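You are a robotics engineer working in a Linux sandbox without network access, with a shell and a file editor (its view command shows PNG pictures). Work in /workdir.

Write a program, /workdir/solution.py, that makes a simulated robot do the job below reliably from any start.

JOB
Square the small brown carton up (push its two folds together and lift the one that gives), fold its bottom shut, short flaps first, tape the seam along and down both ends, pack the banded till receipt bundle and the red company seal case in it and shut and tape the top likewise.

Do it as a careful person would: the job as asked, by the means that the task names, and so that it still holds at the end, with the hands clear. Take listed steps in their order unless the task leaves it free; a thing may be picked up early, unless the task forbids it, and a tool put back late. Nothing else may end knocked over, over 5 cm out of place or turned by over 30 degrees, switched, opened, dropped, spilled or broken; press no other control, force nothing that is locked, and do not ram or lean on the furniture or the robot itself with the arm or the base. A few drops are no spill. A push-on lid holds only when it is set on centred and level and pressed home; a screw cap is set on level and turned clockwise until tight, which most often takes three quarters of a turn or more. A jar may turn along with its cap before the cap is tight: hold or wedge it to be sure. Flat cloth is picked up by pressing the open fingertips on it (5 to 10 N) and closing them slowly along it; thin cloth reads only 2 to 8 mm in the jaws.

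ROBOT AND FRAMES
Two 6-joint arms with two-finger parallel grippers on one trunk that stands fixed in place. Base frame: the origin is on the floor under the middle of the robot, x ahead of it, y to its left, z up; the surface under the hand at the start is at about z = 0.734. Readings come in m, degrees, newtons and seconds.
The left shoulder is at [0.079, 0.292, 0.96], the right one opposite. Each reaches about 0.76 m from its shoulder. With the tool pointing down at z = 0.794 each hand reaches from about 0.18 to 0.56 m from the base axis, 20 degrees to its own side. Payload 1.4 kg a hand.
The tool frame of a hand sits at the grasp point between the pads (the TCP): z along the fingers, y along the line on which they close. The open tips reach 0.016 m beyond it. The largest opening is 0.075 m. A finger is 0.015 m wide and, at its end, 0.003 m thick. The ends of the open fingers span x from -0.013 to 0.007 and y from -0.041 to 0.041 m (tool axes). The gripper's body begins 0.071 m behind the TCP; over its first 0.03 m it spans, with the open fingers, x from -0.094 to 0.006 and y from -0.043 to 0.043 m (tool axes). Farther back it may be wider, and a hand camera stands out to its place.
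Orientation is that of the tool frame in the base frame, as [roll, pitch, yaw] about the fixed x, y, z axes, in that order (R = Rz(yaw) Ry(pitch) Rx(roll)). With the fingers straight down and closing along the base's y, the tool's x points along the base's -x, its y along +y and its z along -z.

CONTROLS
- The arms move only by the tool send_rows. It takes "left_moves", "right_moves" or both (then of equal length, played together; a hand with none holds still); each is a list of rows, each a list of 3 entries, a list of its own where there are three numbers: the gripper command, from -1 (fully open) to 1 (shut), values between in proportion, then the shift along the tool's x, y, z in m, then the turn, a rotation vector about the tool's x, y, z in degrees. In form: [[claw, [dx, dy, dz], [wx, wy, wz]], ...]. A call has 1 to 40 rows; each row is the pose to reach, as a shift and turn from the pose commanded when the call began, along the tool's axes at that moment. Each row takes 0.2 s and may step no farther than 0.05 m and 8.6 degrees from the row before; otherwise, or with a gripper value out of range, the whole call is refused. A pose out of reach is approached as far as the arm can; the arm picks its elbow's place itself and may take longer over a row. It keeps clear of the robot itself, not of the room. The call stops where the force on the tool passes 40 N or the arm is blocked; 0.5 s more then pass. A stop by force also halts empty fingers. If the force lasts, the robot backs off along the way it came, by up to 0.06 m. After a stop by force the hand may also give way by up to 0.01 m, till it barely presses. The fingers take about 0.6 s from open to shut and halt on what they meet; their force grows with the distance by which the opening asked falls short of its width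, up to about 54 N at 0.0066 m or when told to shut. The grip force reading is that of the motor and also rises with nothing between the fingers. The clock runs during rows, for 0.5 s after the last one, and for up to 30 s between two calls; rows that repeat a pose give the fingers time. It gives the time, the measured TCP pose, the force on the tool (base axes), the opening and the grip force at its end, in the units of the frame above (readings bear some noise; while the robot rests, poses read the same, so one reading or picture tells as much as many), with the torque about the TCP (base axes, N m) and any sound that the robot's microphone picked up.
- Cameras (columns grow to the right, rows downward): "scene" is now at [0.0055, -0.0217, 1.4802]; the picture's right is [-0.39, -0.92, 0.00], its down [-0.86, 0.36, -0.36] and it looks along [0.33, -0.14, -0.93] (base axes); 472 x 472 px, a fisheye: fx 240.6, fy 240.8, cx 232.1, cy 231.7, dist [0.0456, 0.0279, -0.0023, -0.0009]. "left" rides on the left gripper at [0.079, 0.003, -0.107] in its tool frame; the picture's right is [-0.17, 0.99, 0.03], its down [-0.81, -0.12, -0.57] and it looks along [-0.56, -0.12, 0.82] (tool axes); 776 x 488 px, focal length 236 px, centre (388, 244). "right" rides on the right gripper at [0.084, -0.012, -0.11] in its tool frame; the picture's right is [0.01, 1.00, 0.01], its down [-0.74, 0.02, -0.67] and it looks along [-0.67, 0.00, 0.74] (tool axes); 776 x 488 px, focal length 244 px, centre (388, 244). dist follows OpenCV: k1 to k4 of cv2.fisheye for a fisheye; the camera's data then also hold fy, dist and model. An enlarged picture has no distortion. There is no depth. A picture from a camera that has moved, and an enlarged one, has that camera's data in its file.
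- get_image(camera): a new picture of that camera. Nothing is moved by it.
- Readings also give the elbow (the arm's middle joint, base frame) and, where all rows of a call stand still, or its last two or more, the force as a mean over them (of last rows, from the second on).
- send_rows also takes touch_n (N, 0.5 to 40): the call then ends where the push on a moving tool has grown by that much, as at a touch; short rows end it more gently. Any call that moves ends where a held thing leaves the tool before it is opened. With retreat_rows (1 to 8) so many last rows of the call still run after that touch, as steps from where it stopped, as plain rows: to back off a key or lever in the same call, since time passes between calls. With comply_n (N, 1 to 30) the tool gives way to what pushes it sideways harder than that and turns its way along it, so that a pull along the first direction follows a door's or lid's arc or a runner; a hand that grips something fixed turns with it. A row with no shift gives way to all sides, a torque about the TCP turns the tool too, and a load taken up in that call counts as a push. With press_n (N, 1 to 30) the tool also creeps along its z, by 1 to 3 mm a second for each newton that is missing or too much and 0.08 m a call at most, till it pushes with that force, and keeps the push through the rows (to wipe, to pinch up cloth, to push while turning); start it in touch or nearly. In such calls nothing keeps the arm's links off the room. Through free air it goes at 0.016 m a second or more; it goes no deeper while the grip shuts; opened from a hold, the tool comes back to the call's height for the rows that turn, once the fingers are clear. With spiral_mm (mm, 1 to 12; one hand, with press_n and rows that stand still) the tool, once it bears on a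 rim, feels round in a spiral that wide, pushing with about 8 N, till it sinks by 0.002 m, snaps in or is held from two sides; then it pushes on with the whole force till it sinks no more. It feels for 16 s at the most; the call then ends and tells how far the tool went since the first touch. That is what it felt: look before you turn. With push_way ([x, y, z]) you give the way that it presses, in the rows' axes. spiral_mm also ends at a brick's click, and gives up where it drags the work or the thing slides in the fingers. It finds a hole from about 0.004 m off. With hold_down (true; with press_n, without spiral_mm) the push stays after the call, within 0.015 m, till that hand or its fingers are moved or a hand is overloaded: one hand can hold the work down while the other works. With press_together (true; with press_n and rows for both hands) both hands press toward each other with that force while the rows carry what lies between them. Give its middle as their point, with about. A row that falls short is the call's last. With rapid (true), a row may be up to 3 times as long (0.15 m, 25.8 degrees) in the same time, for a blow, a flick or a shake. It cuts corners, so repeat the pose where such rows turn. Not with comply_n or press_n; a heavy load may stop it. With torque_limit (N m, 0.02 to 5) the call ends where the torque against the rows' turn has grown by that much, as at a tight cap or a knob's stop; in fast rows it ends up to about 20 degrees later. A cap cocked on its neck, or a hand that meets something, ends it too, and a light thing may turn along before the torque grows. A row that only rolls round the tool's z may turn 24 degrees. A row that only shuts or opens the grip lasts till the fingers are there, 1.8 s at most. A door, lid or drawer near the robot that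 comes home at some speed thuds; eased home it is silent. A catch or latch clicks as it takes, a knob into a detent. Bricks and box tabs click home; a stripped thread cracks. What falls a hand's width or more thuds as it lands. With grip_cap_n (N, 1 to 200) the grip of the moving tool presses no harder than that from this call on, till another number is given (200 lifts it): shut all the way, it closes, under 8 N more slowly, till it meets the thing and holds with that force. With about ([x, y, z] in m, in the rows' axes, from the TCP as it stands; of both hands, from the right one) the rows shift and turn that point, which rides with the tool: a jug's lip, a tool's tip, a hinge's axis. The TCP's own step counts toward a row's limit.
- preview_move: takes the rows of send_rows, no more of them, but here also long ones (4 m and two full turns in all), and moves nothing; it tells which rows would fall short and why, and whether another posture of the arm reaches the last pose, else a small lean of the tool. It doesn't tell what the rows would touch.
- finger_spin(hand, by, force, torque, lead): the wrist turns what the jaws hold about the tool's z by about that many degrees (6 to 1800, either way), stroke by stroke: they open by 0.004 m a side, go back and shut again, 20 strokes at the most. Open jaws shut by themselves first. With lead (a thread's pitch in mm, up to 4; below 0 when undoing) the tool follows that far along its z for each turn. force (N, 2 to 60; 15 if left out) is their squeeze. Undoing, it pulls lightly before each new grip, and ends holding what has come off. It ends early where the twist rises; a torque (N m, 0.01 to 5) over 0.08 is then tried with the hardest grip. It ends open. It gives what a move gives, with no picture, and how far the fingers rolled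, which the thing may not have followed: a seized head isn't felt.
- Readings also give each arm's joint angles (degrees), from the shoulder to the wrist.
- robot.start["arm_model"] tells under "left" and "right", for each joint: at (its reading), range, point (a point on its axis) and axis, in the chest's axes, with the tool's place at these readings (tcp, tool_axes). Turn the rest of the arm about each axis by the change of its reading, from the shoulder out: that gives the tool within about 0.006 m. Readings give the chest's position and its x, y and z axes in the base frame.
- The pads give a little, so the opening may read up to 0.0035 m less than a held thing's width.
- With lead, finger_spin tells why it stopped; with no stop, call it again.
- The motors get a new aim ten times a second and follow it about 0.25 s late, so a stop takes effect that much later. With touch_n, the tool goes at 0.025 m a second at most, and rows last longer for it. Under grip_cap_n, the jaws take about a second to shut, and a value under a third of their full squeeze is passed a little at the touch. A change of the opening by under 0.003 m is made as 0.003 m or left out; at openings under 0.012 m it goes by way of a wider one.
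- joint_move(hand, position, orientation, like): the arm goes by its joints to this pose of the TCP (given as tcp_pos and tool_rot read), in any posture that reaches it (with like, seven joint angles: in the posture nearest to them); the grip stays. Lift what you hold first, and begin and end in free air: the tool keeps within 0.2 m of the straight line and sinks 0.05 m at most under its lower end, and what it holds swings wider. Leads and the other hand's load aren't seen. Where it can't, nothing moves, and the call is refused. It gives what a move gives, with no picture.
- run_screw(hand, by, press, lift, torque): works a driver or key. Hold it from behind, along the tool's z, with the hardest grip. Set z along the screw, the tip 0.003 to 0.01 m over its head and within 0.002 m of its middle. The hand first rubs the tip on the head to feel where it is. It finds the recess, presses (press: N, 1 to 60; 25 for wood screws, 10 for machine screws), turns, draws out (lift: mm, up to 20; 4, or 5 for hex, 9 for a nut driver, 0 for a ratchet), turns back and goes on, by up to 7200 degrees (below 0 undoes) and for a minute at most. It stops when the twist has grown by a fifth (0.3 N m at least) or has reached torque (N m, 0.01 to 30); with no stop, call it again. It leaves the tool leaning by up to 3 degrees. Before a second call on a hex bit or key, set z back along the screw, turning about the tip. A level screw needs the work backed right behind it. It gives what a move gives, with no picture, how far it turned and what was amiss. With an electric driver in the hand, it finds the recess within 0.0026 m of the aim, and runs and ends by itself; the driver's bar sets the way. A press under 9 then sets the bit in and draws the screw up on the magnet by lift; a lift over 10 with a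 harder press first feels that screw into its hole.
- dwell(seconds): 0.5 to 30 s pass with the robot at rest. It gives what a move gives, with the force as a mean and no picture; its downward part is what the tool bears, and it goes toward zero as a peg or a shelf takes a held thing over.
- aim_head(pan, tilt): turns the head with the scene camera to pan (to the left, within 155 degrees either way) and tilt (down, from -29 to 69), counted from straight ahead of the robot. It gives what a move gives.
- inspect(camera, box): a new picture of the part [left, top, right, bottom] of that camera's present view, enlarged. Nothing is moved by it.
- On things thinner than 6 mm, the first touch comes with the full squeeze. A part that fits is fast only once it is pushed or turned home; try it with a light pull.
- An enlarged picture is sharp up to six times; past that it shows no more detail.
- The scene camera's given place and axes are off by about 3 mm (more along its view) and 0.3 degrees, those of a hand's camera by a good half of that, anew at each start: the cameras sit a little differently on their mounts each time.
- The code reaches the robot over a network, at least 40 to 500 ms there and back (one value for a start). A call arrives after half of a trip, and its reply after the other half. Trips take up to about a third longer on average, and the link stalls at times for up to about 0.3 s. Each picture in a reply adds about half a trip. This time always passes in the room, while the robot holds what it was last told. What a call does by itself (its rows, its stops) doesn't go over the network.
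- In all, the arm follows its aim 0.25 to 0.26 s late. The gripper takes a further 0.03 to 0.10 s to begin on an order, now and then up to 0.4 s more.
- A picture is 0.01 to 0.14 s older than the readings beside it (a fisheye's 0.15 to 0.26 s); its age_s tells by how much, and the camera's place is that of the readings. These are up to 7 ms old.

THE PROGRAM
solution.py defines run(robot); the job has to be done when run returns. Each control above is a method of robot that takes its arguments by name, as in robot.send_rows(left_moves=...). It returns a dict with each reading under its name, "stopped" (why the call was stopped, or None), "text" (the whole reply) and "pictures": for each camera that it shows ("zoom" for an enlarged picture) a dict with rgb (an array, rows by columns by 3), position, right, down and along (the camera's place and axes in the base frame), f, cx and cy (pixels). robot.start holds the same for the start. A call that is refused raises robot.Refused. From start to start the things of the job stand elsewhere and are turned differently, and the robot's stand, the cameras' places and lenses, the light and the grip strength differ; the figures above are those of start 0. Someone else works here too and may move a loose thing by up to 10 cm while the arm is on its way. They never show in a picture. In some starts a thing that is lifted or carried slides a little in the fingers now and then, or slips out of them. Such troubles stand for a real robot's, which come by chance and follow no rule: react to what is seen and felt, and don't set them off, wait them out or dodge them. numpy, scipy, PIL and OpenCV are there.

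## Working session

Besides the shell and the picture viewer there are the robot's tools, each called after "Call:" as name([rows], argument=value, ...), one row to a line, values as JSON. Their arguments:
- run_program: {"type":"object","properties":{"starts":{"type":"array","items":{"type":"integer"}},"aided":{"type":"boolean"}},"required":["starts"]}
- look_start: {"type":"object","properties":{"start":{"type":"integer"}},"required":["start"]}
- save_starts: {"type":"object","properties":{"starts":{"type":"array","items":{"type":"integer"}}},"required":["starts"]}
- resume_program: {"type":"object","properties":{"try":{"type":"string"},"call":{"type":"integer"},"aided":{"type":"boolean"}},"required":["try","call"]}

Start 0 reads:
clock: 0.0
left_tcp_pos: [0.3587, 0.1596, 0.9446]
left_tool_rot: [-179.4, -0.2, 179.4]
left_force: [-0.3, 0.1, -0.5]
left_torque: [-0.01, -0.06, -0.03]
left_opening: 0.0749
left_grip_force: 0.0
left_joint angles: [22.1, 22.0, 0.0, 86.4, 71.6, 89.4, 21.5]
left_elbow: [0.1701, 0.2549, 1.205]
right_tcp_pos: [0.2946, -0.1544, 1.01]
right_tool_rot: [179.4, -0.4, -179.5]
right_force: [-0.3, -0.8, 0.3]
right_torque: [0.01, -0.05, 0.0]
right_opening: 0.0749
right_grip_force: 0.1
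right_joint angles: [27.3, 9.7, 0.0, 87.3, 83.1, 89.3, 26.8]
right_elbow: [0.1171, -0.27, 1.22]
chest position: [-0.0002, -0.0001, 0.96]
chest axes: [[1.0, -0.0002, 0.0], [0.0002, 1.0, 0.0], [0.0, 0.0, 1.0]]
head pan, tilt: [-22.9, 68.8]
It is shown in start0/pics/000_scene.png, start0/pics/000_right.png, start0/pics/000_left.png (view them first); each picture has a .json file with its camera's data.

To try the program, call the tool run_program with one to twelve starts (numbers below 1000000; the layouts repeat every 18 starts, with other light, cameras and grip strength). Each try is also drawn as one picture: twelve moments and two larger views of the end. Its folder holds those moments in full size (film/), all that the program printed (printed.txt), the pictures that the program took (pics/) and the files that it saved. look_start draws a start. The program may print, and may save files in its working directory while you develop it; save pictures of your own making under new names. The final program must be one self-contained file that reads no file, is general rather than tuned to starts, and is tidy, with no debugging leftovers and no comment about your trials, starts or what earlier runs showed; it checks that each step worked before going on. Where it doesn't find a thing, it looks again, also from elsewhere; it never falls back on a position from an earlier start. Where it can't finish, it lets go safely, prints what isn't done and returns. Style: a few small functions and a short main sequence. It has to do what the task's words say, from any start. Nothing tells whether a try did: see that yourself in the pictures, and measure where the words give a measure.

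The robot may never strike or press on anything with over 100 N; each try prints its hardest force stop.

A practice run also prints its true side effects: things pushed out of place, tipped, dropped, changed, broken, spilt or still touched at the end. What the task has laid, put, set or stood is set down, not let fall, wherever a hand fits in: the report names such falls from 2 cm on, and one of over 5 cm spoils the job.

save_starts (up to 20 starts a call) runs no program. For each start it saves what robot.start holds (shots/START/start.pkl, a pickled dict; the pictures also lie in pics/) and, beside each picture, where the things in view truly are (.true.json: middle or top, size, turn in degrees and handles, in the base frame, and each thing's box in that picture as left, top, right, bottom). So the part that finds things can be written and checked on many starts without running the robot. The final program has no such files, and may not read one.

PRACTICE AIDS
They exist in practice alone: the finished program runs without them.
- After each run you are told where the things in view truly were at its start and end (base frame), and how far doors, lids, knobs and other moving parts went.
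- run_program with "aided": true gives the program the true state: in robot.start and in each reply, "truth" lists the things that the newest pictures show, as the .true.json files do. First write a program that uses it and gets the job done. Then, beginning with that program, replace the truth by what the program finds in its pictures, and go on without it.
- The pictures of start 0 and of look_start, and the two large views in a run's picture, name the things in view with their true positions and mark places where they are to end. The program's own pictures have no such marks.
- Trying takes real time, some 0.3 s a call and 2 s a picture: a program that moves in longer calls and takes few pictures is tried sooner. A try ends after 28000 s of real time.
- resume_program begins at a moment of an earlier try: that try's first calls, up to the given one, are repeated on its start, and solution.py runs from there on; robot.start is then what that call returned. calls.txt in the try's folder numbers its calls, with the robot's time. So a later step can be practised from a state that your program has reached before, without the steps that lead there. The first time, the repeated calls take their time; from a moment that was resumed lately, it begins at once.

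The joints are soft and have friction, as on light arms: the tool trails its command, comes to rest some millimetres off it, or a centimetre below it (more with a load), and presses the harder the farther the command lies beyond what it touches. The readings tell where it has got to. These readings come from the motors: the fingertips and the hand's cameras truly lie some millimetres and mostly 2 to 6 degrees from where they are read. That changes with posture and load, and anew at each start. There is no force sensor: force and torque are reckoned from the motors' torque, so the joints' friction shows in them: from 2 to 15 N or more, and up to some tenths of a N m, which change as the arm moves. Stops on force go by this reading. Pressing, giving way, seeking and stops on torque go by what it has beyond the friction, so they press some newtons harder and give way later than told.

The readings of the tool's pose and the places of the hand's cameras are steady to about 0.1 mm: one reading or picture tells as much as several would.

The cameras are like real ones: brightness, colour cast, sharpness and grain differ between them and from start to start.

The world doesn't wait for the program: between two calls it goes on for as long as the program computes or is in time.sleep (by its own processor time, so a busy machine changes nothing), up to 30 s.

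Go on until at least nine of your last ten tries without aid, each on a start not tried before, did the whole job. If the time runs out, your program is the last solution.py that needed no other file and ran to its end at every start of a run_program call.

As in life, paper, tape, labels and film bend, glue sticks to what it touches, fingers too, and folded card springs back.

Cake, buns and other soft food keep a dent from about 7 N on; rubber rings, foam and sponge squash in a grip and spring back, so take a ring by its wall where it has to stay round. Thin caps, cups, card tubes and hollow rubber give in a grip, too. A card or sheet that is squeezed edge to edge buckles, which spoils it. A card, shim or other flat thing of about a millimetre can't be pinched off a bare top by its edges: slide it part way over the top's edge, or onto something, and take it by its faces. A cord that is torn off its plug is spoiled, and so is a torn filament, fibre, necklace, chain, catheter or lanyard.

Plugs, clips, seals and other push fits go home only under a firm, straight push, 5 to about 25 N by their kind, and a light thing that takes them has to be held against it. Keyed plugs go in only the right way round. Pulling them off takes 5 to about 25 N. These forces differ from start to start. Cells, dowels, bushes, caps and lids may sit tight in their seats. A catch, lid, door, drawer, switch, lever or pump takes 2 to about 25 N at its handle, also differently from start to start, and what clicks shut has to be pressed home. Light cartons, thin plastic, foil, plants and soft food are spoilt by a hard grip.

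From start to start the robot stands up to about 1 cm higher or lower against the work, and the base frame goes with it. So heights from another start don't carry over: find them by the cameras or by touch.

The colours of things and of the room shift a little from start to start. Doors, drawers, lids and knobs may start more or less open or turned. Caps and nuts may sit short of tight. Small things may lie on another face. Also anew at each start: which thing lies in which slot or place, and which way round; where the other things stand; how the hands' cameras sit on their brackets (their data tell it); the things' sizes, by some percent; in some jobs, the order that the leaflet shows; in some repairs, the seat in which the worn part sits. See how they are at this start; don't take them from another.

```bash
cd /workdir; ls -laR . | head -50; cat start0/pics/*.json; nproc; free -g; python3 -V
```

```text
.:
total 16
drwxr-xr-x  4 agent agent 4096 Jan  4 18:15 .
drwxr-xr-x 22 root  root  4096 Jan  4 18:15 ..
drwxr-xr-x  2 agent agent 4096 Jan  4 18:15 pics
drwxr-xr-x  3 agent agent 4096 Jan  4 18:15 start0

./pics:
total 8
drwxr-xr-x 2 agent agent 4096 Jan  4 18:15 .
drwxr-xr-x 4 agent agent 4096 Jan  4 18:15 ..

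./start0:
total 12
drwxr-xr-x 3 agent agent 4096 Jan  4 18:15 .
drwxr-xr-x 4 agent agent 4096 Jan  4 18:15 ..
drwxr-xr-x 2 agent agent 4096 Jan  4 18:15 pics

./start0/pics:
total 1572
drwxr-xr-x 2 agent agent   4096 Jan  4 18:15 .
drwxr-xr-x 3 agent agent   4096 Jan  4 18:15 ..
-rw-r--r-- 1 agent agent    200 Jan  1  1970 000_left.json
-rw-r--r-- 1 agent agent 574339 Jan  1  1970 000_left.png
-rw-r--r-- 1 agent agent    199 Jan  1  1970 000_right.json
-rw-r--r-- 1 agent agent 619164 Jan  1  1970 000_right.png
-rw-r--r-- 1 agent agent    276 Jan  1  1970 000_scene.json
-rw-r--r-- 1 agent agent 385453 Jan  1  1970 000_scene.png
{"position": [0.2812, 0.1646, 1.0516], "right": [0.1772, 0.9833, -0.0423], "down": [0.8122, -0.1219, 0.5704], "along": [0.5558, -0.1354, -0.8202], "f": 235.7, "cx": 388.0, "cy": 244.0, "age_s": 0.033}{"position": [0.2128, -0.1693, 1.1202], "right": [-0.0232, 0.9997, 0.0008], "down": [0.7487, 0.0169, 0.6627], "along": [0.6625, 0.0159, -0.7489], "f": 244.1, "cx": 388.0, "cy": 244.0, "age_s": 0.034}{"position": [0.0055, -0.0217, 1.4802], "right": [-0.3885, -0.9214, 0.0], "down": [-0.8588, 0.3621, -0.3624], "along": [0.3339, -0.1408, -0.932], "f": 240.6, "cx": 232.1, "cy": 231.7, "fy": 240.8, "dist": [0.0456, 0.0279, -0.0023, -0.0009], "model": "fisheye", "age_s": 0.163}2
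               total        used        free      shared  buff/cache   available
Mem:               3           0           3           0           0           3
Swap:              0           0           0
Python 3.13.15
```

View /workdir/start0/pics/000_scene.png

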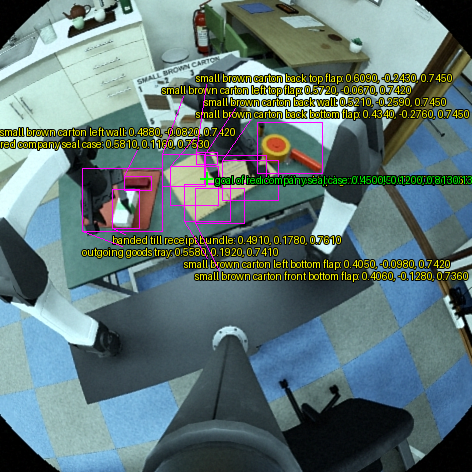

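View /workdir/start0/pics/000_right.png

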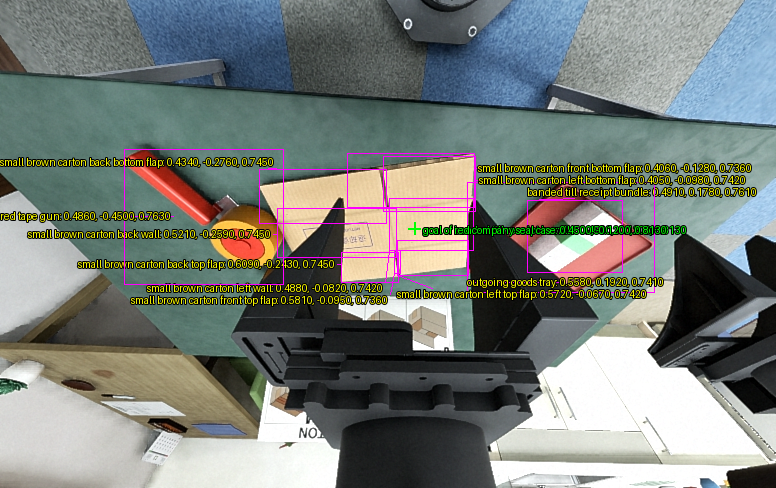

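View /workdir/start0/pics/000_left.png

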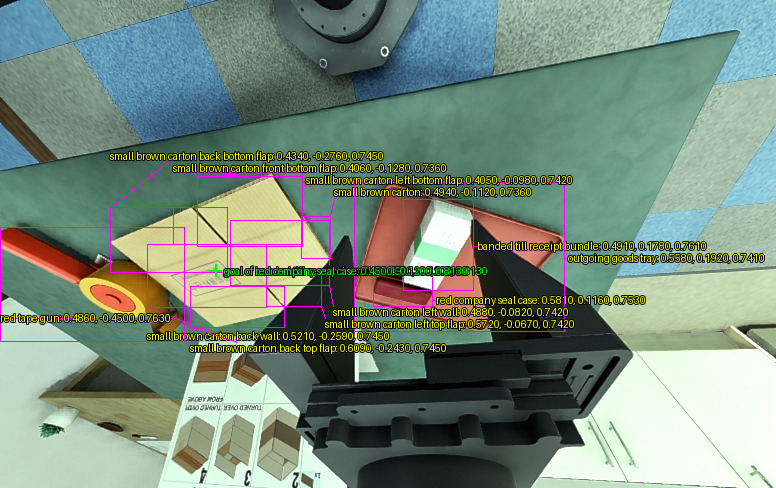

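Call:
save_starts(starts=[0,1,2,3,4,5,6,7,8,9,10,11,12,13,14,15,16,17])

```text
shots/0: start.pkl, pics/000_scene.true.json, pics/000_right.true.json, pics/000_left.true.json
shots/1: start.pkl, pics/000_scene.true.json, pics/000_right.true.json, pics/000_left.true.json
shots/2: start.pkl, pics/000_scene.true.json, pics/000_right.true.json, pics/000_left.true.json
shots/3: start.pkl, pics/000_scene.true.json, pics/000_right.true.json, pics/000_left.true.json
shots/4: start.pkl, pics/000_scene.true.json, pics/000_right.true.json, pics/000_left.true.json
shots/5: start.pkl, pics/000_scene.true.json, pics/000_right.true.json, pics/000_left.true.json
shots/6: start.pkl, pics/000_scene.true.json, pics/000_right.true.json, pics/000_left.true.json
shots/7: start.pkl, pics/000_scene.true.json, pics/000_right.true.json, pics/000_left.true.json
shots/8: start.pkl, pics/000_scene.true.json, pics/000_right.true.json, pics/000_left.true.json
shots/9: start.pkl, pics/000_scene.true.json, pics/000_right.true.json, pics/000_left.true.json
shots/10: start.pkl, pics/000_scene.true.json, pics/000_right.true.json, pics/000_left.true.json
shots/11: start.pkl, pics/000_scene.true.json, pics/000_right.true.json, pics/000_left.true.json
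shots/12: start.pkl, pics/000_scene.true.json, pics/000_right.true.json, pics/000_left.true.json
shots/13: start.pkl, pics/000_scene.true.json, pics/000_right.true.json, pics/000_left.true.json
shots/14: start.pkl, pics/000_scene.true.json, pics/000_right.true.json, pics/000_left.true.json
shots/15: start.pkl, pics/000_scene.true.json, pics/000_right.true.json, pics/000_left.true.json
shots/16: start.pkl, pics/000_scene.true.json, pics/000_right.true.json, pics/000_left.true.json
shots/17: start.pkl, pics/000_scene.true.json, pics/000_right.true.json, pics/000_left.true.json
```

```bash
cd /workdir; ls shots/0/pics; python3 -c "
import json,pickle
for c in ['scene','right','left']:
    d=json.load(open(f'shots/0/pics/000_{c}.true.json'))
    print(c,type(d))
    for t in (d if isinstance(d,list) else d.items()): print('  ',t)
s=pickle.load(open('shots/0/start.pkl','rb'))
for k,v in s.items():
    if k!='pictures': print(k,':',v)
"; pip list 2>/dev/null
```

```text
000_left.json
000_left.png
000_left.true.json
000_right.json
000_right.png
000_right.true.json
000_scene.json
000_scene.png
000_scene.true.json
scene <class 'dict'>
   ('time_s', 0.0)
   ('things', [{'name': 'small brown carton', 'centre': [0.494, -0.112, 0.736], 'size': [0.21, 0.101, 0.004], 'yaw': -79.0, 'tilt': 0, 'foot_top_z': [0.734, 0.738]}, {'name': 'banded till receipt bundle', 'centre': [0.491, 0.178, 0.761], 'size': [0.131, 0.057, 0.044], 'yaw': 153.0, 'tilt': 0, 'foot_top_z': [0.738, 0.783], 'box': [112, 189, 139, 228]}, {'name': 'small brown carton inside', 'top': [0.45, -0.12, 0.813], 'size': [0.198, 0.138], 'yaw': -79.0}, {'name': 'red company seal case', 'centre': [0.581, 0.116, 0.753], 'size': [0.102, 0.036, 0.03], 'yaw': -116.0, 'tilt': 0, 'foot_top_z': [0.738, 0.768], 'box': [124, 176, 151,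 190]}, {'name': 'outgoing goods tray', 'centre': [0.558, 0.192, 0.741], 'size': [0.278, 0.246, 0.013], 'yaw': -117.0, 'tilt': 0, 'foot_top_z': [0.734, 0.747], 'box': [82, 168, 162, 231]}, {'name': 'small brown carton left bottom flap', 'centre': [0.405, -0.098, 0.742], 'handles': [[0.38, -0.127, 0.743]], 'moves': 'turns', 'axis': [0.18, -0.98, 0.03], 'pivot': [0.442, -0.091, 0.742], 'now': 0.0, 'shut_open': [90.0, 0.0], 'box': [184, 184, 230, 221]}, {'name': 'small brown carton front bottom flap', 'centre': [0.406, -0.128, 0.736], 'handles': [[0.371, -0.1, 0.736]], 'moves': 'turns', 'axis': [-0.18, 0.98, 0.0], 'pivot': [0.444, -0.121, 0.736], 'now': 0.0, 'shut_open': [90.0, 0.0], 'box': [195, 188, 244, 223]}, {'name': 'small brown carton back bottom flap', 'centre': [0.434, -0.276, 0.745], 'handles': [[0.411, -0.314, 0.745]], 'moves': 'turns', 'axis': [0.18, -0.98, 0.0], 'pivot': [0.472, -0.269, 0.745], 'now': 0.0, 'shut_open': [90.0, 0.0], 'box': [222, 160, 278, 200]}, {'name': 'small brown carton left wall', 'centre': [0.488, -0.082, 0.742], 'moves': 'turns', 'axis': [-0.98, -0.18, 0.0], 'pivot': [0.502, -0.156, 0.743], 'now': 2.0, 'shut_open': [90.0, 0.0], 'box': [170, 166, 218, 205]}, {'name': 'small brown carton back wall', 'centre': [0.521, -0.259, 0.745], 'moves': 'turns', 'axis': [-0.98, -0.18, 0.0], 'pivot': [0.541, -0.362, 0.743], 'now': 178.0, 'shut_open': [90.0, 0.0], 'box': [204, 155, 266, 183]}, {'name': 'small brown carton left top flap', 'centre': [0.572, -0.067, 0.742], 'handles': [[0.601, -0.061, 0.742]], 'moves': 'turns', 'axis': [-0.18, 0.98, -0.03], 'pivot': [0.534, -0.074, 0.742], 'now': 0.0, 'shut_open': [90.0, 0.0], 'box': [162, 154, 205, 186]}, {'name': 'small brown carton front top flap', 'centre': [0.581, -0.095, 0.736], 'handles': [[0.61, -0.09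, 0.736]], 'moves': 'turns', 'axis': [0.18, -0.98, 0.0], 'pivot': [0.544, -0.103, 0.736], 'now': 0.0, 'shut_open': [90.0, 0.0]}, {'name': 'small brown carton back top flap', 'centre': [0.609, -0.243, 0.745], 'handles': [[0.638, -0.237, 0.745]], 'moves': 'turns', 'axis': [-0.18, 0.98, 0.0], 'pivot': [0.571, -0.25, 0.745], 'now': 0.0, 'shut_open': [90.0, 0.0], 'box': [196, 152, 217, 164]}, {'name': 'red tape gun', 'centre': [0.486, -0.45, 0.763], 'size': [0.307, 0.125, 0.058], 'yaw': 31.0, 'tilt': 0, 'foot_top_z': [0.734, 0.792], 'handles': [[0.414, -0.513, 0.763]], 'box': [257, 122, 322, 173]}])
right <class 'dict'>
   ('time_s', 0.0)
   ('things', [{'name': 'small brown carton', 'centre': [0.494, -0.112, 0.736], 'size': [0.21, 0.101, 0.004], 'yaw': -79.0, 'tilt': 0, 'foot_top_z': [0.734, 0.738]}, {'name': 'banded till receipt bundle', 'centre': [0.491, 0.178, 0.761], 'size': [0.131, 0.057, 0.044], 'yaw': 153.0, 'tilt': 0, 'foot_top_z': [0.738, 0.783], 'box': [527, 200, 622, 272]}, {'name': 'small brown carton inside', 'top': [0.45, -0.12, 0.813], 'size': [0.198, 0.138], 'yaw': -79.0}, {'name': 'red company seal case', 'centre': [0.581, 0.116, 0.753], 'size': [0.102, 0.036, 0.03], 'yaw': -116.0, 'tilt': 0, 'foot_top_z': [0.738, 0.768]}, {'name': 'outgoing goods tray', 'centre': [0.558, 0.192, 0.741], 'size': [0.278, 0.246, 0.013], 'yaw': -117.0, 'tilt': 0, 'foot_top_z': [0.734, 0.747], 'box': [467, 182, 654, 292]}, {'name': 'small brown carton left bottom flap', 'centre': [0.405, -0.098, 0.742], 'handles': [[0.38, -0.127, 0.743]], 'moves': 'turns', 'axis': [0.18, -0.98, 0.03], 'pivot': [0.442, -0.091, 0.742], 'now': 0.0, 'shut_open': [90.0, 0.0], 'box': [383, 156, 475, 211]}, {'name': 'small brown carton front bottom flap', 'centre': [0.406, -0.128, 0.736], 'handles': [[0.371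, -0.1, 0.736]], 'moves': 'turns', 'axis': [-0.18, 0.98, 0.0], 'pivot': [0.444, -0.121, 0.736], 'now': 0.0, 'shut_open': [90.0, 0.0], 'box': [347, 153, 474, 207]}, {'name': 'small brown carton back bottom flap', 'centre': [0.434, -0.276, 0.745], 'handles': [[0.411, -0.314, 0.745]], 'moves': 'turns', 'axis': [0.18, -0.98, 0.0], 'pivot': [0.472, -0.269, 0.745], 'now': 0.0, 'shut_open': [90.0, 0.0], 'box': [259, 169, 386, 223]}, {'name': 'small brown carton left wall', 'centre': [0.488, -0.082, 0.742], 'moves': 'turns', 'axis': [-0.98, -0.18, 0.0], 'pivot': [0.502, -0.156, 0.743], 'now': 2.0, 'shut_open': [90.0, 0.0], 'box': [389, 198, 473, 250]}, {'name': 'small brown carton back wall', 'centre': [0.521, -0.259, 0.745], 'moves': 'turns', 'axis': [-0.98, -0.18, 0.0], 'pivot': [0.541, -0.362, 0.743], 'now': 178.0, 'shut_open': [90.0, 0.0], 'box': [277, 208, 396, 257]}, {'name': 'small brown carton left top flap', 'centre': [0.572, -0.067, 0.742], 'handles': [[0.601, -0.061, 0.742]], 'moves': 'turns', 'axis': [-0.18, 0.98, -0.03], 'pivot': [0.534, -0.074, 0.742], 'now': 0.0, 'shut_open': [90.0, 0.0], 'box': [397, 240, 468, 275]}, {'name': 'small brown carton front top flap', 'centre': [0.581, -0.095, 0.736], 'handles': [[0.61, -0.09, 0.736]], 'moves': 'turns', 'axis': [0.18, -0.98, 0.0], 'pivot': [0.544, -0.103, 0.736], 'now': 0.0, 'shut_open': [90.0, 0.0], 'box': [394, 250, 400, 273]}, {'name': 'small brown carton back top flap', 'centre': [0.609, -0.243, 0.745], 'handles': [[0.638, -0.237, 0.745]], 'moves': 'turns', 'axis': [-0.18, 0.98, 0.0], 'pivot': [0.571, -0.25, 0.745], 'now': 0.0, 'shut_open': [90.0, 0.0], 'box': [341, 252, 398, 282]}, {'name': 'red tape gun', 'centre': [0.486, -0.45, 0.763], 'size': [0.307, 0.125, 0.058], 'yaw': 31.0, 'tilt': 0, 'foot_top_z': [0.734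, 0.792], 'handles': [[0.414, -0.513, 0.763]], 'box': [124, 149, 283, 284]}])
left <class 'dict'>
   ('time_s', 0.0)
   ('things', [{'name': 'small brown carton', 'centre': [0.494, -0.112, 0.736], 'size': [0.21, 0.101, 0.004], 'yaw': -79.0, 'tilt': 0, 'foot_top_z': [0.734, 0.738], 'box': [301, 216, 330, 258]}, {'name': 'banded till receipt bundle', 'centre': [0.491, 0.178, 0.761], 'size': [0.131, 0.057, 0.044], 'yaw': 153.0, 'tilt': 0, 'foot_top_z': [0.738, 0.783], 'box': [403, 199, 473, 290]}, {'name': 'small brown carton inside', 'top': [0.45, -0.12, 0.813], 'size': [0.198, 0.138], 'yaw': -79.0}, {'name': 'red company seal case', 'centre': [0.581, 0.116, 0.753], 'size': [0.102, 0.036, 0.03], 'yaw': -116.0, 'tilt': 0, 'foot_top_z': [0.738, 0.768], 'box': [373, 272, 432, 306]}, {'name': 'outgoing goods tray', 'centre': [0.558, 0.192, 0.741], 'size': [0.278, 0.246, 0.013], 'yaw': -117.0, 'tilt': 0, 'foot_top_z': [0.734, 0.747], 'box': [354, 182, 564, 331]}, {'name': 'small brown carton left bottom flap', 'centre': [0.405, -0.098, 0.742], 'handles': [[0.38, -0.127, 0.743]], 'moves': 'turns', 'axis': [0.18, -0.98, 0.03], 'pivot': [0.442, -0.091, 0.742], 'now': 0.0, 'shut_open': [90.0, 0.0], 'box': [197, 176, 302, 246]}, {'name': 'small brown carton front bottom flap', 'centre': [0.406, -0.128, 0.736], 'handles': [[0.371, -0.1, 0.736]], 'moves': 'turns', 'axis': [-0.18, 0.98, 0.0], 'pivot': [0.444, -0.121, 0.736], 'now': 0.0, 'shut_open': [90.0, 0.0], 'box': [173, 172, 302, 244]}, {'name': 'small brown carton back bottom flap', 'centre': [0.434, -0.276, 0.745], 'handles': [[0.411, -0.314, 0.745]], 'moves': 'turns', 'axis': [0.18, -0.98, 0.0], 'pivot': [0.472, -0.269, 0.745], 'now': 0.0, 'shut_open': [90.0, 0.0], 'box': [110, 207, 227, 272]}, {'name': 'small brown carton left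 wall', 'centre': [0.488, -0.082, 0.742], 'moves': 'turns', 'axis': [-0.98, -0.18, 0.0], 'pivot': [0.502, -0.156, 0.743], 'now': 2.0, 'shut_open': [90.0, 0.0], 'box': [230, 220, 329, 285]}, {'name': 'small brown carton back wall', 'centre': [0.521, -0.259, 0.745], 'moves': 'turns', 'axis': [-0.98, -0.18, 0.0], 'pivot': [0.541, -0.362, 0.743], 'now': 178.0, 'shut_open': [90.0, 0.0], 'box': [147, 244, 266, 307]}, {'name': 'small brown carton left top flap', 'centre': [0.572, -0.067, 0.742], 'handles': [[0.601, -0.061, 0.742]], 'moves': 'turns', 'axis': [-0.18, 0.98, -0.03], 'pivot': [0.534, -0.074, 0.742], 'now': 0.0, 'shut_open': [90.0, 0.0], 'box': [266, 268, 321, 306]}, {'name': 'small brown carton front top flap', 'centre': [0.581, -0.095, 0.736], 'handles': [[0.61, -0.09, 0.736]], 'moves': 'turns', 'axis': [0.18, -0.98, 0.0], 'pivot': [0.544, -0.103, 0.736], 'now': 0.0, 'shut_open': [90.0, 0.0]}, {'name': 'small brown carton back top flap', 'centre': [0.609, -0.243, 0.745], 'handles': [[0.638, -0.237, 0.745]], 'moves': 'turns', 'axis': [-0.18, 0.98, 0.0], 'pivot': [0.571, -0.25, 0.745], 'now': 0.0, 'shut_open': [90.0, 0.0], 'box': [190, 286, 284, 327]}, {'name': 'red tape gun', 'centre': [0.486, -0.45, 0.763], 'size': [0.307, 0.125, 0.058], 'yaw': 31.0, 'tilt': 0, 'foot_top_z': [0.734, 0.792], 'handles': [[0.414, -0.513, 0.763]], 'box': [0, 227, 184, 341]}])
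stopped : None
text : clock: 0.0
left_tcp_pos: [0.3587, 0.1596, 0.9446]
left_tool_rot: [-179.4, -0.2, 179.4]
left_force: [-0.3, 0.1, -0.5]
left_torque: [-0.01, -0.06, -0.03]
left_opening: 0.0749
left_grip_force: 0.0
left_joint angles: [22.1, 22.0, 0.0, 86.4, 71.6, 89.4, 21.5]
left_elbow: [0.1701, 0.2549, 1.205]
right_tcp_pos: [0.2946, -0.1544, 1.01]
right_tool_rot: [179.4, -0.4, -179.5]
right_force: [-0.3, -0.8, 0.3]
right_torque: [0.01, -0.05, 0.0]
right_opening: 0.0749
right_grip_force: 0.1
right_joint angles: [27.3, 9.7, 0.0, 87.3, 83.1, 89.3, 26.8]
right_elbow: [0.1171, -0.27, 1.22]
chest position: [-0.0002, -0.0001, 0.96]
chest axes: [[1.0, -0.0002, 0.0], [0.0002, 1.0, 0.0], [0.0, 0.0, 1.0]]
head pan, tilt: [-22.9, 68.8]
clock : 0.0
left_tcp_pos : [0.3587, 0.1596, 0.9446]
left_tool_rot : [-179.4, -0.2, 179.4]
left_force : [-0.3, 0.1, -0.5]
left_torque : [-0.01, -0.06, -0.03]
left_opening : 0.0749
left_grip_force : 0.0
left_joint angles : [22.1, 22.0, 0.0, 86.4, 71.6, 89.4, 21.5]
left_elbow : [0.1701, 0.2549, 1.205]
right_tcp_pos : [0.2946, -0.1544, 1.01]
right_tool_rot : [179.4, -0.4, -179.5]
right_force : [-0.3, -0.8, 0.3]
right_torque : [0.01, -0.05, 0.0]
right_opening : 0.0749
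right_grip_force : 0.1
right_joint angles : [27.3, 9.7, 0.0, 87.3, 83.1, 89.3, 26.8]
right_elbow : [0.1171, -0.27, 1.22]
chest position : [-0.0002, -0.0001, 0.96]
chest axes : [[1.0, -0.0002, 0.0], [0.0002, 1.0, 0.0], [0.0, 0.0, 1.0]]
head pan, tilt : [-22.9, 68.8]
arm_model : {'left': {'at': [22.08, 21.96, 0.0, 86.37, 71.62, 89.38, 21.48], 'range': [[-148.0, 173.0], [-88.0, 118.0], [0.0, 0.0], [2.0, 175.0], [-88.0, 88.0], [2.0, 178.0], [-118.0, 118.0]], 'point': [[0.06, 0.3, -0.0409], [0.0785, 0.2925, 0.0], [0.0785, 0.2925, 0.0], [0.17, 0.2554, 0.2449], [0.403, 0.1608, 0.2248], [0.4397, 0.146, 0.1508], [0.403, 0.1605, 0.1155]], 'axis': [[0.0, 0.0, -1.0], [0.3759, 0.9267, 0.0], [0.0, 0.0, 0.0], [0.3759, 0.9267, 0.0], [0.3759, 0.9267, 0.0], [0.9267, -0.3759, 0.0011], [0.0031, 0.0105, 0.9999]], 'slides': [False, False, False, False, False, False, False], 'tcp': [0.3586, 0.1595, -0.0154], 'tool_axes': [[-0.9999, 0.0104, 0.003], [0.0104, 0.9999, -0.0105], [-0.0031, -0.0105, -0.9999]]}, 'right': {'at': [27.29, 9.67, 0.0, 87.32, 83.06, 89.31, 26.78], 'range': [[-148.0, 173.0], [-88.0, 118.0], [0.0, 0.0], [2.0, 175.0], [-88.0, 88.0], [2.0, 178.0], [-118.0, 118.0]], 'point': [[0.06, -0.3, -0.0409], [0.0778, -0.2908, 0.0], [0.0778, -0.2908, 0.0], [0.1172, -0.2705, 0.2602], [0.3398, -0.1556, 0.29], [0.3748, -0.1376, 0.2159], [0.3395, -0.1553, 0.1807]], 'axis': [[0.0, 0.0, 1.0], [-0.4585, 0.8887, 0.0], [0.0, 0.0, 0.0], [-0.4585, 0.8887, 0.0], [-0.4585, 0.8887, 0.0], [-0.8887, -0.4585, 0.0008], [-0.0062, 0.0103, -0.9999]], 'slides': [False, False, False, False, False, False, False], 'tcp': [0.2947, -0.1544, 0.05], 'tool_axes': [[-0.9999, -0.0089, 0.0061], [-0.0088, 0.9999, 0.0104], [-0.0062, 0.0103, -0.9999]]}}
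```

```bash
cd /workdir; python3 -c "
import json,pickle
for s in range(18):
    th={}
    for c in ['scene','right','left']:
        for t in json.load(open(f'shots/{s}/pics/000_{c}.true.json'))['things']: th[t['name']]=t
    st=pickle.load(open(f'shots/{s}/start.pkl','rb'))
    print('---',s, st['left_tcp_pos'],st['right_tcp_pos'],st['head pan, tilt'], st['chest position'])
    for n,t in th.items():
        if 'flap' in n: continue
        if 'wall' in n: print('   ',n,t['centre'],t['now'],t['pivot']);continue
        print('   ',n,t.get('centre',t.get('top')),t['size'],t['yaw'],t.get('tilt'),t.get('foot_top_z'),t.get('handles',''))
"
python3 -c "
from PIL import Image
ims=[Image.open(f'shots/{s}/pics/000_scene.png') for s in range(18)]
W=Image.new('RGB',(472*4,472*3))
for i in range(12): W.paste(ims[i],((i%4)*472,(i//4)*472))
W.save('/tmp/m.png')
"
```

```text
--- 0 [0.3587, 0.1596, 0.9446] [0.2946, -0.1544, 1.01] [-22.9, 68.8] [-0.0002, -0.0001, 0.96]
    small brown carton [0.494, -0.112, 0.736] [0.21, 0.101, 0.004] -79.0 0 [0.734, 0.738] 
    banded till receipt bundle [0.491, 0.178, 0.761] [0.131, 0.057, 0.044] 153.0 0 [0.738, 0.783] 
    small brown carton inside [0.45, -0.12, 0.813] [0.198, 0.138] -79.0 None None 
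    red company seal case [0.581, 0.116, 0.753] [0.102, 0.036, 0.03] -116.0 0 [0.738, 0.768] 
    outgoing goods tray [0.558, 0.192, 0.741] [0.278, 0.246, 0.013] -117.0 0 [0.734, 0.747] 
    small brown carton left wall [0.488, -0.082, 0.742] 2.0 [0.502, -0.156, 0.743]
    small brown carton back wall [0.521, -0.259, 0.745] 178.0 [0.541, -0.362, 0.743]
    red tape gun [0.486, -0.45, 0.763] [0.307, 0.125, 0.058] 31.0 0 [0.734, 0.792] [[0.414, -0.513, 0.763]]
--- 1 [0.3598, 0.4704, 0.9413] [0.3309, -0.2178, 0.9936] [4.6, 48.6] [0.0001, -0.0002, 0.96]
    small brown carton [0.546, -0.217, 0.728] [0.21, 0.101, 0.004] -94.0 0 [0.727, 0.73] 
    banded till receipt bundle [0.623, 0.161, 0.751] [0.116, 0.05, 0.041] 99.0 0 [0.731, 0.772] 
    small brown carton inside [0.502, -0.214, 0.805] [0.198, 0.138] -94.0 None None 
    red company seal case [0.522, 0.099, 0.745] [0.1, 0.036, 0.029] -166.0 0 [0.731, 0.76] 
    small brown carton left wall [0.548, -0.187, 0.735] 2.0 [0.543, -0.261, 0.736]
    small brown carton back wall [0.536, -0.366, 0.737] 178.0 [0.53, -0.471, 0.736]
--- 2 [0.3105, 0.1287, 1.0044] [0.2852, -0.1714, 1.019] [13.5, 54.2] [-0.0, -0.0001, 0.9601]
    small brown carton [0.314, -0.157, 0.734] [0.21, 0.101, 0.004] -108.0 0 [0.732, 0.735] 
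    banded till receipt bundle [0.46, 0.186, 0.756] [0.122, 0.053, 0.04] -115.0 0 [0.736, 0.776] 
    small brown carton inside [0.271, -0.144, 0.81] [0.198, 0.138] -108.0 None None 
    red company seal case [0.357, 0.219, 0.75] [0.098, 0.035, 0.029] 125.0 0 [0.736, 0.765] 
    small brown carton left wall [0.323, -0.129, 0.74] 2.0 [0.3, -0.2, 0.741]
    outgoing goods tray [0.411, 0.165, 0.738] [0.269, 0.238, 0.012] 88.0 0 [0.732, 0.744] 
    small brown carton back wall [0.269, -0.3, 0.743] 178.0 [0.237, -0.4, 0.741]
    carton leaflet [0.661, -0.278, 0.865] [0.42, 0.193, 0.265] -82.0 0 [0.732, 0.997] 
--- 3 [0.2572, 0.4708, 0.9711] [0.3696, -0.1362, 0.9331] [-12.9, 49.2] [0.0001, -0.0, 0.9601]
    small brown carton [0.455, -0.065, 0.724] [0.21, 0.101, 0.004] -75.0 0 [0.722, 0.726] 
    banded till receipt bundle [0.528, 0.183, 0.747] [0.124, 0.054, 0.041] 130.0 0 [0.726, 0.768] 
    small brown carton inside [0.412, -0.076, 0.801] [0.198, 0.138] -75.0 None None 
    red company seal case [0.619, 0.2, 0.74] [0.094, 0.034, 0.028] -54.0 0 [0.726, 0.754] 
    small brown carton left wall [0.448, -0.035, 0.731] 2.0 [0.467, -0.108, 0.732]
    small brown carton back wall [0.494, -0.209, 0.733] 178.0 [0.522, -0.311, 0.731]
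    carton leaflet [0.778, -0.192, 0.855] [0.42, 0.193, 0.265] -92.0 0 [0.722, 0.988] 
    outgoing goods tray [0.541, 0.24, 0.728] [0.258, 0.228, 0.012] -66.0 0 [0.722, 0.734] 
--- 4 [0.2969, 0.4094, 1.0061] [0.3328, -0.209, 0.9501] [-12.0, 43.2] [-0.0, 0.0001, 0.96]
    small brown carton [0.373, -0.175, 0.742] [0.21, 0.101, 0.004] -82.0 0 [0.74, 0.743] 
    banded till receipt bundle [0.345, 0.079, 0.764] [0.127, 0.055, 0.04] 97.0 0 [0.744, 0.784] 
    small brown carton inside [0.329, -0.182, 0.818] [0.198, 0.138] -82.0 None None 
    red company seal case [0.454, 0.082, 0.757] [0.092, 0.033, 0.027] -131.0 0 [0.744, 0.771] 
    small brown carton left wall [0.369, -0.146, 0.748] 2.0 [0.379, -0.22, 0.749]
    small brown carton back wall [0.394, -0.324, 0.751] 178.0 [0.408, -0.428, 0.749]
    outgoing goods tray [0.393, 0.135, 0.746] [0.253, 0.224, 0.012] -87.0 0 [0.74, 0.752] 
    carton leaflet [0.715, -0.232, 0.873] [0.42, 0.193, 0.265] -86.0 0 [0.74, 1.005] 
    red tape gun [0.458, -0.557, 0.769] [0.307, 0.125, 0.058] -27.0 0 [0.74, 0.798] [[0.367, -0.53, 0.769]]
--- 5 [0.3428, 0.4982, 0.9478] [0.3655, -0.219, 0.9678] [-28.4, 51.2] [-0.0001, 0.0001, 0.9601]
    small brown carton [0.416, -0.154, 0.737] [0.21, 0.101, 0.004] -97.0 0 [0.735, 0.739] 
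    banded till receipt bundle [0.422, 0.169, 0.761] [0.124, 0.054, 0.043] -172.0 0 [0.74, 0.782] 
    small brown carton inside [0.372, -0.149, 0.814] [0.198, 0.138] -97.0 None None 
    red company seal case [0.522, 0.22, 0.755] [0.103, 0.037, 0.03] -51.0 0 [0.74, 0.77] 
    small brown carton back wall [0.399, -0.303, 0.746] 178.0 [0.387, -0.407, 0.744]
    small brown carton left wall [0.42, -0.124, 0.743] 2.0 [0.411, -0.198, 0.744]
    outgoing goods tray [0.442, 0.223, 0.742] [0.281, 0.249, 0.013] -46.0 0 [0.735, 0.748] 
    carton leaflet [0.722, -0.216, 0.868] [0.42, 0.193, 0.265] -82.0 0 [0.735, 1.001] 
    red tape gun [0.472, -0.57, 0.764] [0.307, 0.125, 0.058] -24.0 0 [0.735, 0.793] [[0.38, -0.548, 0.764]]
--- 6 [0.2956, 0.4107, 0.9879] [0.3108, -0.2436, 1.0046] [-10.7, 64.2] [-0.0002, 0.0001, 0.9601]
    small brown carton [0.521, -0.214, 0.738] [0.21, 0.101, 0.004] -116.0 0 [0.736, 0.74] 
    banded till receipt bundle [0.489, 0.04, 0.76] [0.118, 0.051, 0.04] 49.0 0 [0.74, 0.78] 
    small brown carton inside [0.48, -0.195, 0.815] [0.198, 0.138] -116.0 None None 
    red company seal case [0.599, 0.024, 0.754] [0.095, 0.034, 0.028] -120.0 0 [0.74, 0.768] 
    small brown carton back wall [0.456, -0.349, 0.747] 178.0 [0.41, -0.444, 0.745]
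    small brown carton left wall [0.534, -0.187, 0.744] 2.0 [0.501, -0.255, 0.745]
--- 7 [0.2751, 0.4445, 1.0074] [0.2773, -0.1857, 1.0075] [3.7, 40.6] [0.0002, 0.0001, 0.96]
    small brown carton [0.475, -0.127, 0.725] [0.21, 0.101, 0.004] -95.0 0 [0.723, 0.727] 
    banded till receipt bundle [0.497, 0.194, 0.749] [0.13, 0.056, 0.044] 0.0 0 [0.727, 0.771] 
    small brown carton inside [0.431, -0.123, 0.802] [0.198, 0.138] -95.0 None None 
    red company seal case [0.465, 0.065, 0.741] [0.095, 0.034, 0.028] 178.0 0 [0.727, 0.756] 
    small brown carton back wall [0.462, -0.276, 0.734] 178.0 [0.453, -0.381, 0.732]
    small brown carton left wall [0.478, -0.097, 0.732] 2.0 [0.471, -0.172, 0.733]
--- 8 [0.2595, 0.466, 0.9818] [0.2654, -0.4563, 1.0068] [-20.4, 56.1] [-0.0, 0.0, 0.9598]
    small brown carton [0.522, -0.103, 0.735] [0.21, 0.101, 0.004] -100.0 0 [0.733, 0.736] 
    banded till receipt bundle [0.523, 0.275, 0.758] [0.126, 0.055, 0.042] 1.0 0 [0.737, 0.779] 
    small brown carton inside [0.478, -0.095, 0.811] [0.198, 0.138] -100.0 None None 
    red company seal case [0.507, 0.179, 0.751] [0.096, 0.034, 0.028] -95.0 0 [0.737, 0.765] 
    small brown carton back wall [0.495, -0.25, 0.744] 178.0 [0.476, -0.354, 0.742]
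    red tape gun [0.561, -0.521, 0.762] [0.307, 0.125, 0.058] -3.0 0 [0.733, 0.791] [[0.467, -0.534, 0.762]]
--- 9 [0.3145, 0.1042, 0.9362] [0.2932, -0.1557, 1.0204] [-15.8, 53.9] [0.0001, -0.0001, 0.9599]
    small brown carton [0.395, -0.159, 0.726] [0.21, 0.101, 0.004] -100.0 0 [0.724, 0.728] 
    banded till receipt bundle [0.442, 0.266, 0.749] [0.129, 0.056, 0.042] -109.0 0 [0.728, 0.77] 
    small brown carton inside [0.351, -0.151, 0.803] [0.198, 0.138] -100.0 None None 
    red company seal case [0.349, 0.257, 0.741] [0.09, 0.032, 0.027] -113.0 0 [0.728, 0.754] 
    outgoing goods tray [0.407, 0.217, 0.73] [0.247, 0.218, 0.011] 91.0 0 [0.724, 0.735] 
    small brown carton left wall [0.4, -0.129, 0.732] 2.0 [0.387, -0.203, 0.733]
    small brown carton back wall [0.367, -0.306, 0.735] 178.0 [0.348, -0.409, 0.733]
--- 10 [0.3244, 0.3165, 0.9968] [0.2677, -0.0479, 0.9923] [33.6, 59.8] [-0.0002, 0.0001, 0.96]
    small brown carton [0.433, 0.038, 0.739] [0.21, 0.101, 0.004] -107.0 0 [0.737, 0.741] 
    banded till receipt bundle [0.55, 0.358, 0.762] [0.124, 0.054, 0.042] 91.0 0 [0.741, 0.783] 
    small brown carton inside [0.39, 0.051, 0.816] [0.198, 0.138] -107.0 None None 
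    red company seal case [0.441, 0.351, 0.755] [0.093, 0.033, 0.027] -59.0 0 [0.741, 0.769] 
    small brown carton back wall [0.39, -0.105, 0.748] 178.0 [0.36, -0.206, 0.746]
    outgoing goods tray [0.503, 0.307, 0.743] [0.255, 0.226, 0.012] 83.0 0 [0.737, 0.749] 
    small brown carton left wall [0.441, 0.067, 0.746] 2.0 [0.42, -0.005, 0.747]
--- 11 [0.2401, 0.4858, 0.9792] [0.2773, -0.4344, 0.9954] [-14.8, 51.2] [0.0001, -0.0001, 0.96]
    small brown carton [0.516, -0.062, 0.739] [0.21, 0.101, 0.004] -95.0 0 [0.737, 0.74] 
    banded till receipt bundle [0.648, 0.311, 0.762] [0.119, 0.051, 0.042] 46.0 0 [0.741, 0.783] 
    small brown carton inside [0.471, -0.058, 0.815] [0.198, 0.138] -95.0 None None 
    red company seal case [0.524, 0.325, 0.755] [0.096, 0.034, 0.028] -95.0 0 [0.741, 0.769] 
    small brown carton back wall [0.504, -0.211, 0.748] 178.0 [0.495, -0.316, 0.746]
    red tape gun [0.595, -0.471, 0.766] [0.307, 0.125, 0.058] 5.0 0 [0.737, 0.795] [[0.503, -0.497, 0.766]]
--- 12 [0.2119, 0.5157, 1.0172] [0.3749, -0.4433, 0.9454] [-3.0, 55.6] [0.0, -0.0001, 0.96]
    small brown carton [0.396, 0.0, 0.738] [0.21, 0.101, 0.004] -90.0 0 [0.736, 0.74] 
    banded till receipt bundle [0.459, 0.316, 0.761] [0.121, 0.052, 0.041] 58.0 0 [0.74, 0.782] 
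    small brown carton inside [0.352, 0.0, 0.815] [0.198, 0.138] -90.0 None None 
    red company seal case [0.366, 0.337, 0.755] [0.097, 0.035, 0.029] 81.0 0 [0.74, 0.769] 
    red tape gun [0.381, -0.451, 0.765] [0.307, 0.125, 0.058] 17.0 0 [0.736, 0.794] [[0.296, -0.495, 0.765]]
    small brown carton right wall [0.397, -0.18, 0.741] 2.0 [0.397, -0.105, 0.74]
    small brown carton back wall [0.397, -0.15, 0.747] 178.0 [0.397, -0.255, 0.745]
    outgoing goods tray [0.437, 0.282, 0.742] [0.267, 0.236, 0.012] 104.0 0 [0.736, 0.749] 
--- 13 [0.2722, 0.4541, 0.9767] [0.289, -0.1664, 0.9806] [0.6, 52.8] [-0.0001, 0.0001, 0.96]
    small brown carton [0.501, -0.122, 0.74] [0.21, 0.101, 0.004] -102.0 0 [0.738, 0.742] 
    banded till receipt bundle [0.462, 0.118, 0.762] [0.119, 0.052, 0.041] 135.0 0 [0.742, 0.783] 
    small brown carton inside [0.458, -0.113, 0.817] [0.198, 0.138] -102.0 None None 
    red company seal case [0.538, 0.187, 0.755] [0.088, 0.031, 0.026] -95.0 0 [0.742, 0.768] 
    small brown carton back wall [0.469, -0.269, 0.749] 178.0 [0.446, -0.371, 0.747]
    small brown carton left wall [0.508, -0.093, 0.747] 2.0 [0.492, -0.166, 0.748]
    outgoing goods tray [0.482, 0.189, 0.744] [0.241, 0.213, 0.011] -61.0 0 [0.738, 0.749] 
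--- 14 [0.265, 0.4542, 0.9969] [0.35, -0.1796, 0.9465] [-18.3, 62.7] [-0.0, -0.0, 0.9598]
    small brown carton [0.408, -0.127, 0.738] [0.21, 0.101, 0.004] -98.0 0 [0.736, 0.74] 
    banded till receipt bundle [0.442, 0.266, 0.762] [0.122, 0.053, 0.044] -10.0 0 [0.74, 0.784] 
    small brown carton inside [0.364, -0.121, 0.815] [0.198, 0.138] -98.0 None None 
    red company seal case [0.451, 0.162, 0.753] [0.09, 0.032, 0.026] 87.0 0 [0.74, 0.766] 
    small brown carton back wall [0.386, -0.276, 0.747] 178.0 [0.371, -0.38, 0.745]
    small brown carton left wall [0.412, -0.098, 0.744] 2.0 [0.402, -0.172, 0.745]
    carton leaflet [0.702, -0.152, 0.869] [0.42, 0.193, 0.265] -80.0 0 [0.736, 1.002] 
    outgoing goods tray [0.489, 0.218, 0.742] [0.245, 0.217, 0.011] -172.0 0 [0.736, 0.748] 
    red tape gun [0.533, -0.516, 0.765] [0.307, 0.125, 0.058] -6.0 0 [0.736, 0.794] [[0.438, -0.522, 0.765]]
--- 15 [0.3505, 0.4928, 0.943] [0.37, -0.2566, 0.9402] [3.1, 41.4] [-0.0, 0.0002, 0.9599]
    small brown carton [0.493, -0.146, 0.732] [0.21, 0.101, 0.004] -100.0 0 [0.73, 0.733] 
    banded till receipt bundle [0.547, 0.153, 0.754] [0.127, 0.055, 0.041] -25.0 0 [0.734, 0.774] 
    small brown carton inside [0.449, -0.138, 0.808] [0.198, 0.138] -100.0 None None 
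    red company seal case [0.527, 0.079, 0.747] [0.092, 0.033, 0.027] 132.0 0 [0.734, 0.761] 
    small brown carton back wall [0.466, -0.294, 0.741] 178.0 [0.447, -0.397, 0.739]
    small brown carton left wall [0.498, -0.117, 0.738] 2.0 [0.485, -0.19, 0.739]
    red tape gun [0.533, -0.576, 0.759] [0.307, 0.125, 0.058] 13.0 0 [0.73, 0.788] [[0.446, -0.614, 0.759]]
--- 16 [0.352, 0.4952, 0.9518] [0.2835, -0.1774, 0.9907] [25.7, 56.9] [0.0, -0.0001, 0.9601]
    small brown carton [0.387, -0.13, 0.74] [0.21, 0.101, 0.004] -79.0 0 [0.738, 0.742] 
    banded till receipt bundle [0.37, 0.154, 0.764] [0.131, 0.057, 0.043] -89.0 0 [0.742, 0.785] 
    small brown carton inside [0.343, -0.139, 0.817] [0.198, 0.138] -79.0 None None 
    red company seal case [0.463, 0.125, 0.755] [0.091, 0.033, 0.027] 166.0 0 [0.742, 0.769] 
    small brown carton left wall [0.381, -0.101, 0.746] 2.0 [0.396, -0.174, 0.747]
    small brown carton back wall [0.417, -0.277, 0.749] 178.0 [0.438, -0.38, 0.747]
    outgoing goods tray [0.406, 0.19, 0.744] [0.249, 0.22, 0.011] -84.0 0 [0.738, 0.75] 
    carton leaflet [0.686, -0.171, 0.871] [0.42, 0.193, 0.265] -96.0 0 [0.738, 1.004] 
--- 17 [0.2927, 0.4154, 0.993] [0.3769, -0.3155, 0.9436] [15.6, 68.8] [0.0, -0.0001, 0.9597]
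    banded till receipt bundle [0.57, 0.044, 0.758] [0.126, 0.055, 0.04] 22.0 0 [0.738, 0.778] 
    small brown carton inside [0.483, -0.199, 0.812] [0.198, 0.138] -129.0 None None 
    red company seal case [0.563, 0.125, 0.751] [0.092, 0.033, 0.027] -142.0 0 [0.738, 0.765] 
    small brown carton back wall [0.423, -0.343, 0.745] 178.0 [0.357, -0.425, 0.743]
    small brown carton left wall [0.537, -0.204, 0.742] 2.0 [0.49, -0.262, 0.743]
    red tape gun [0.504, -0.649, 0.763] [0.307, 0.125, 0.058] -40.0 0 [0.734, 0.792] [[0.422, -0.601, 0.763]]
```

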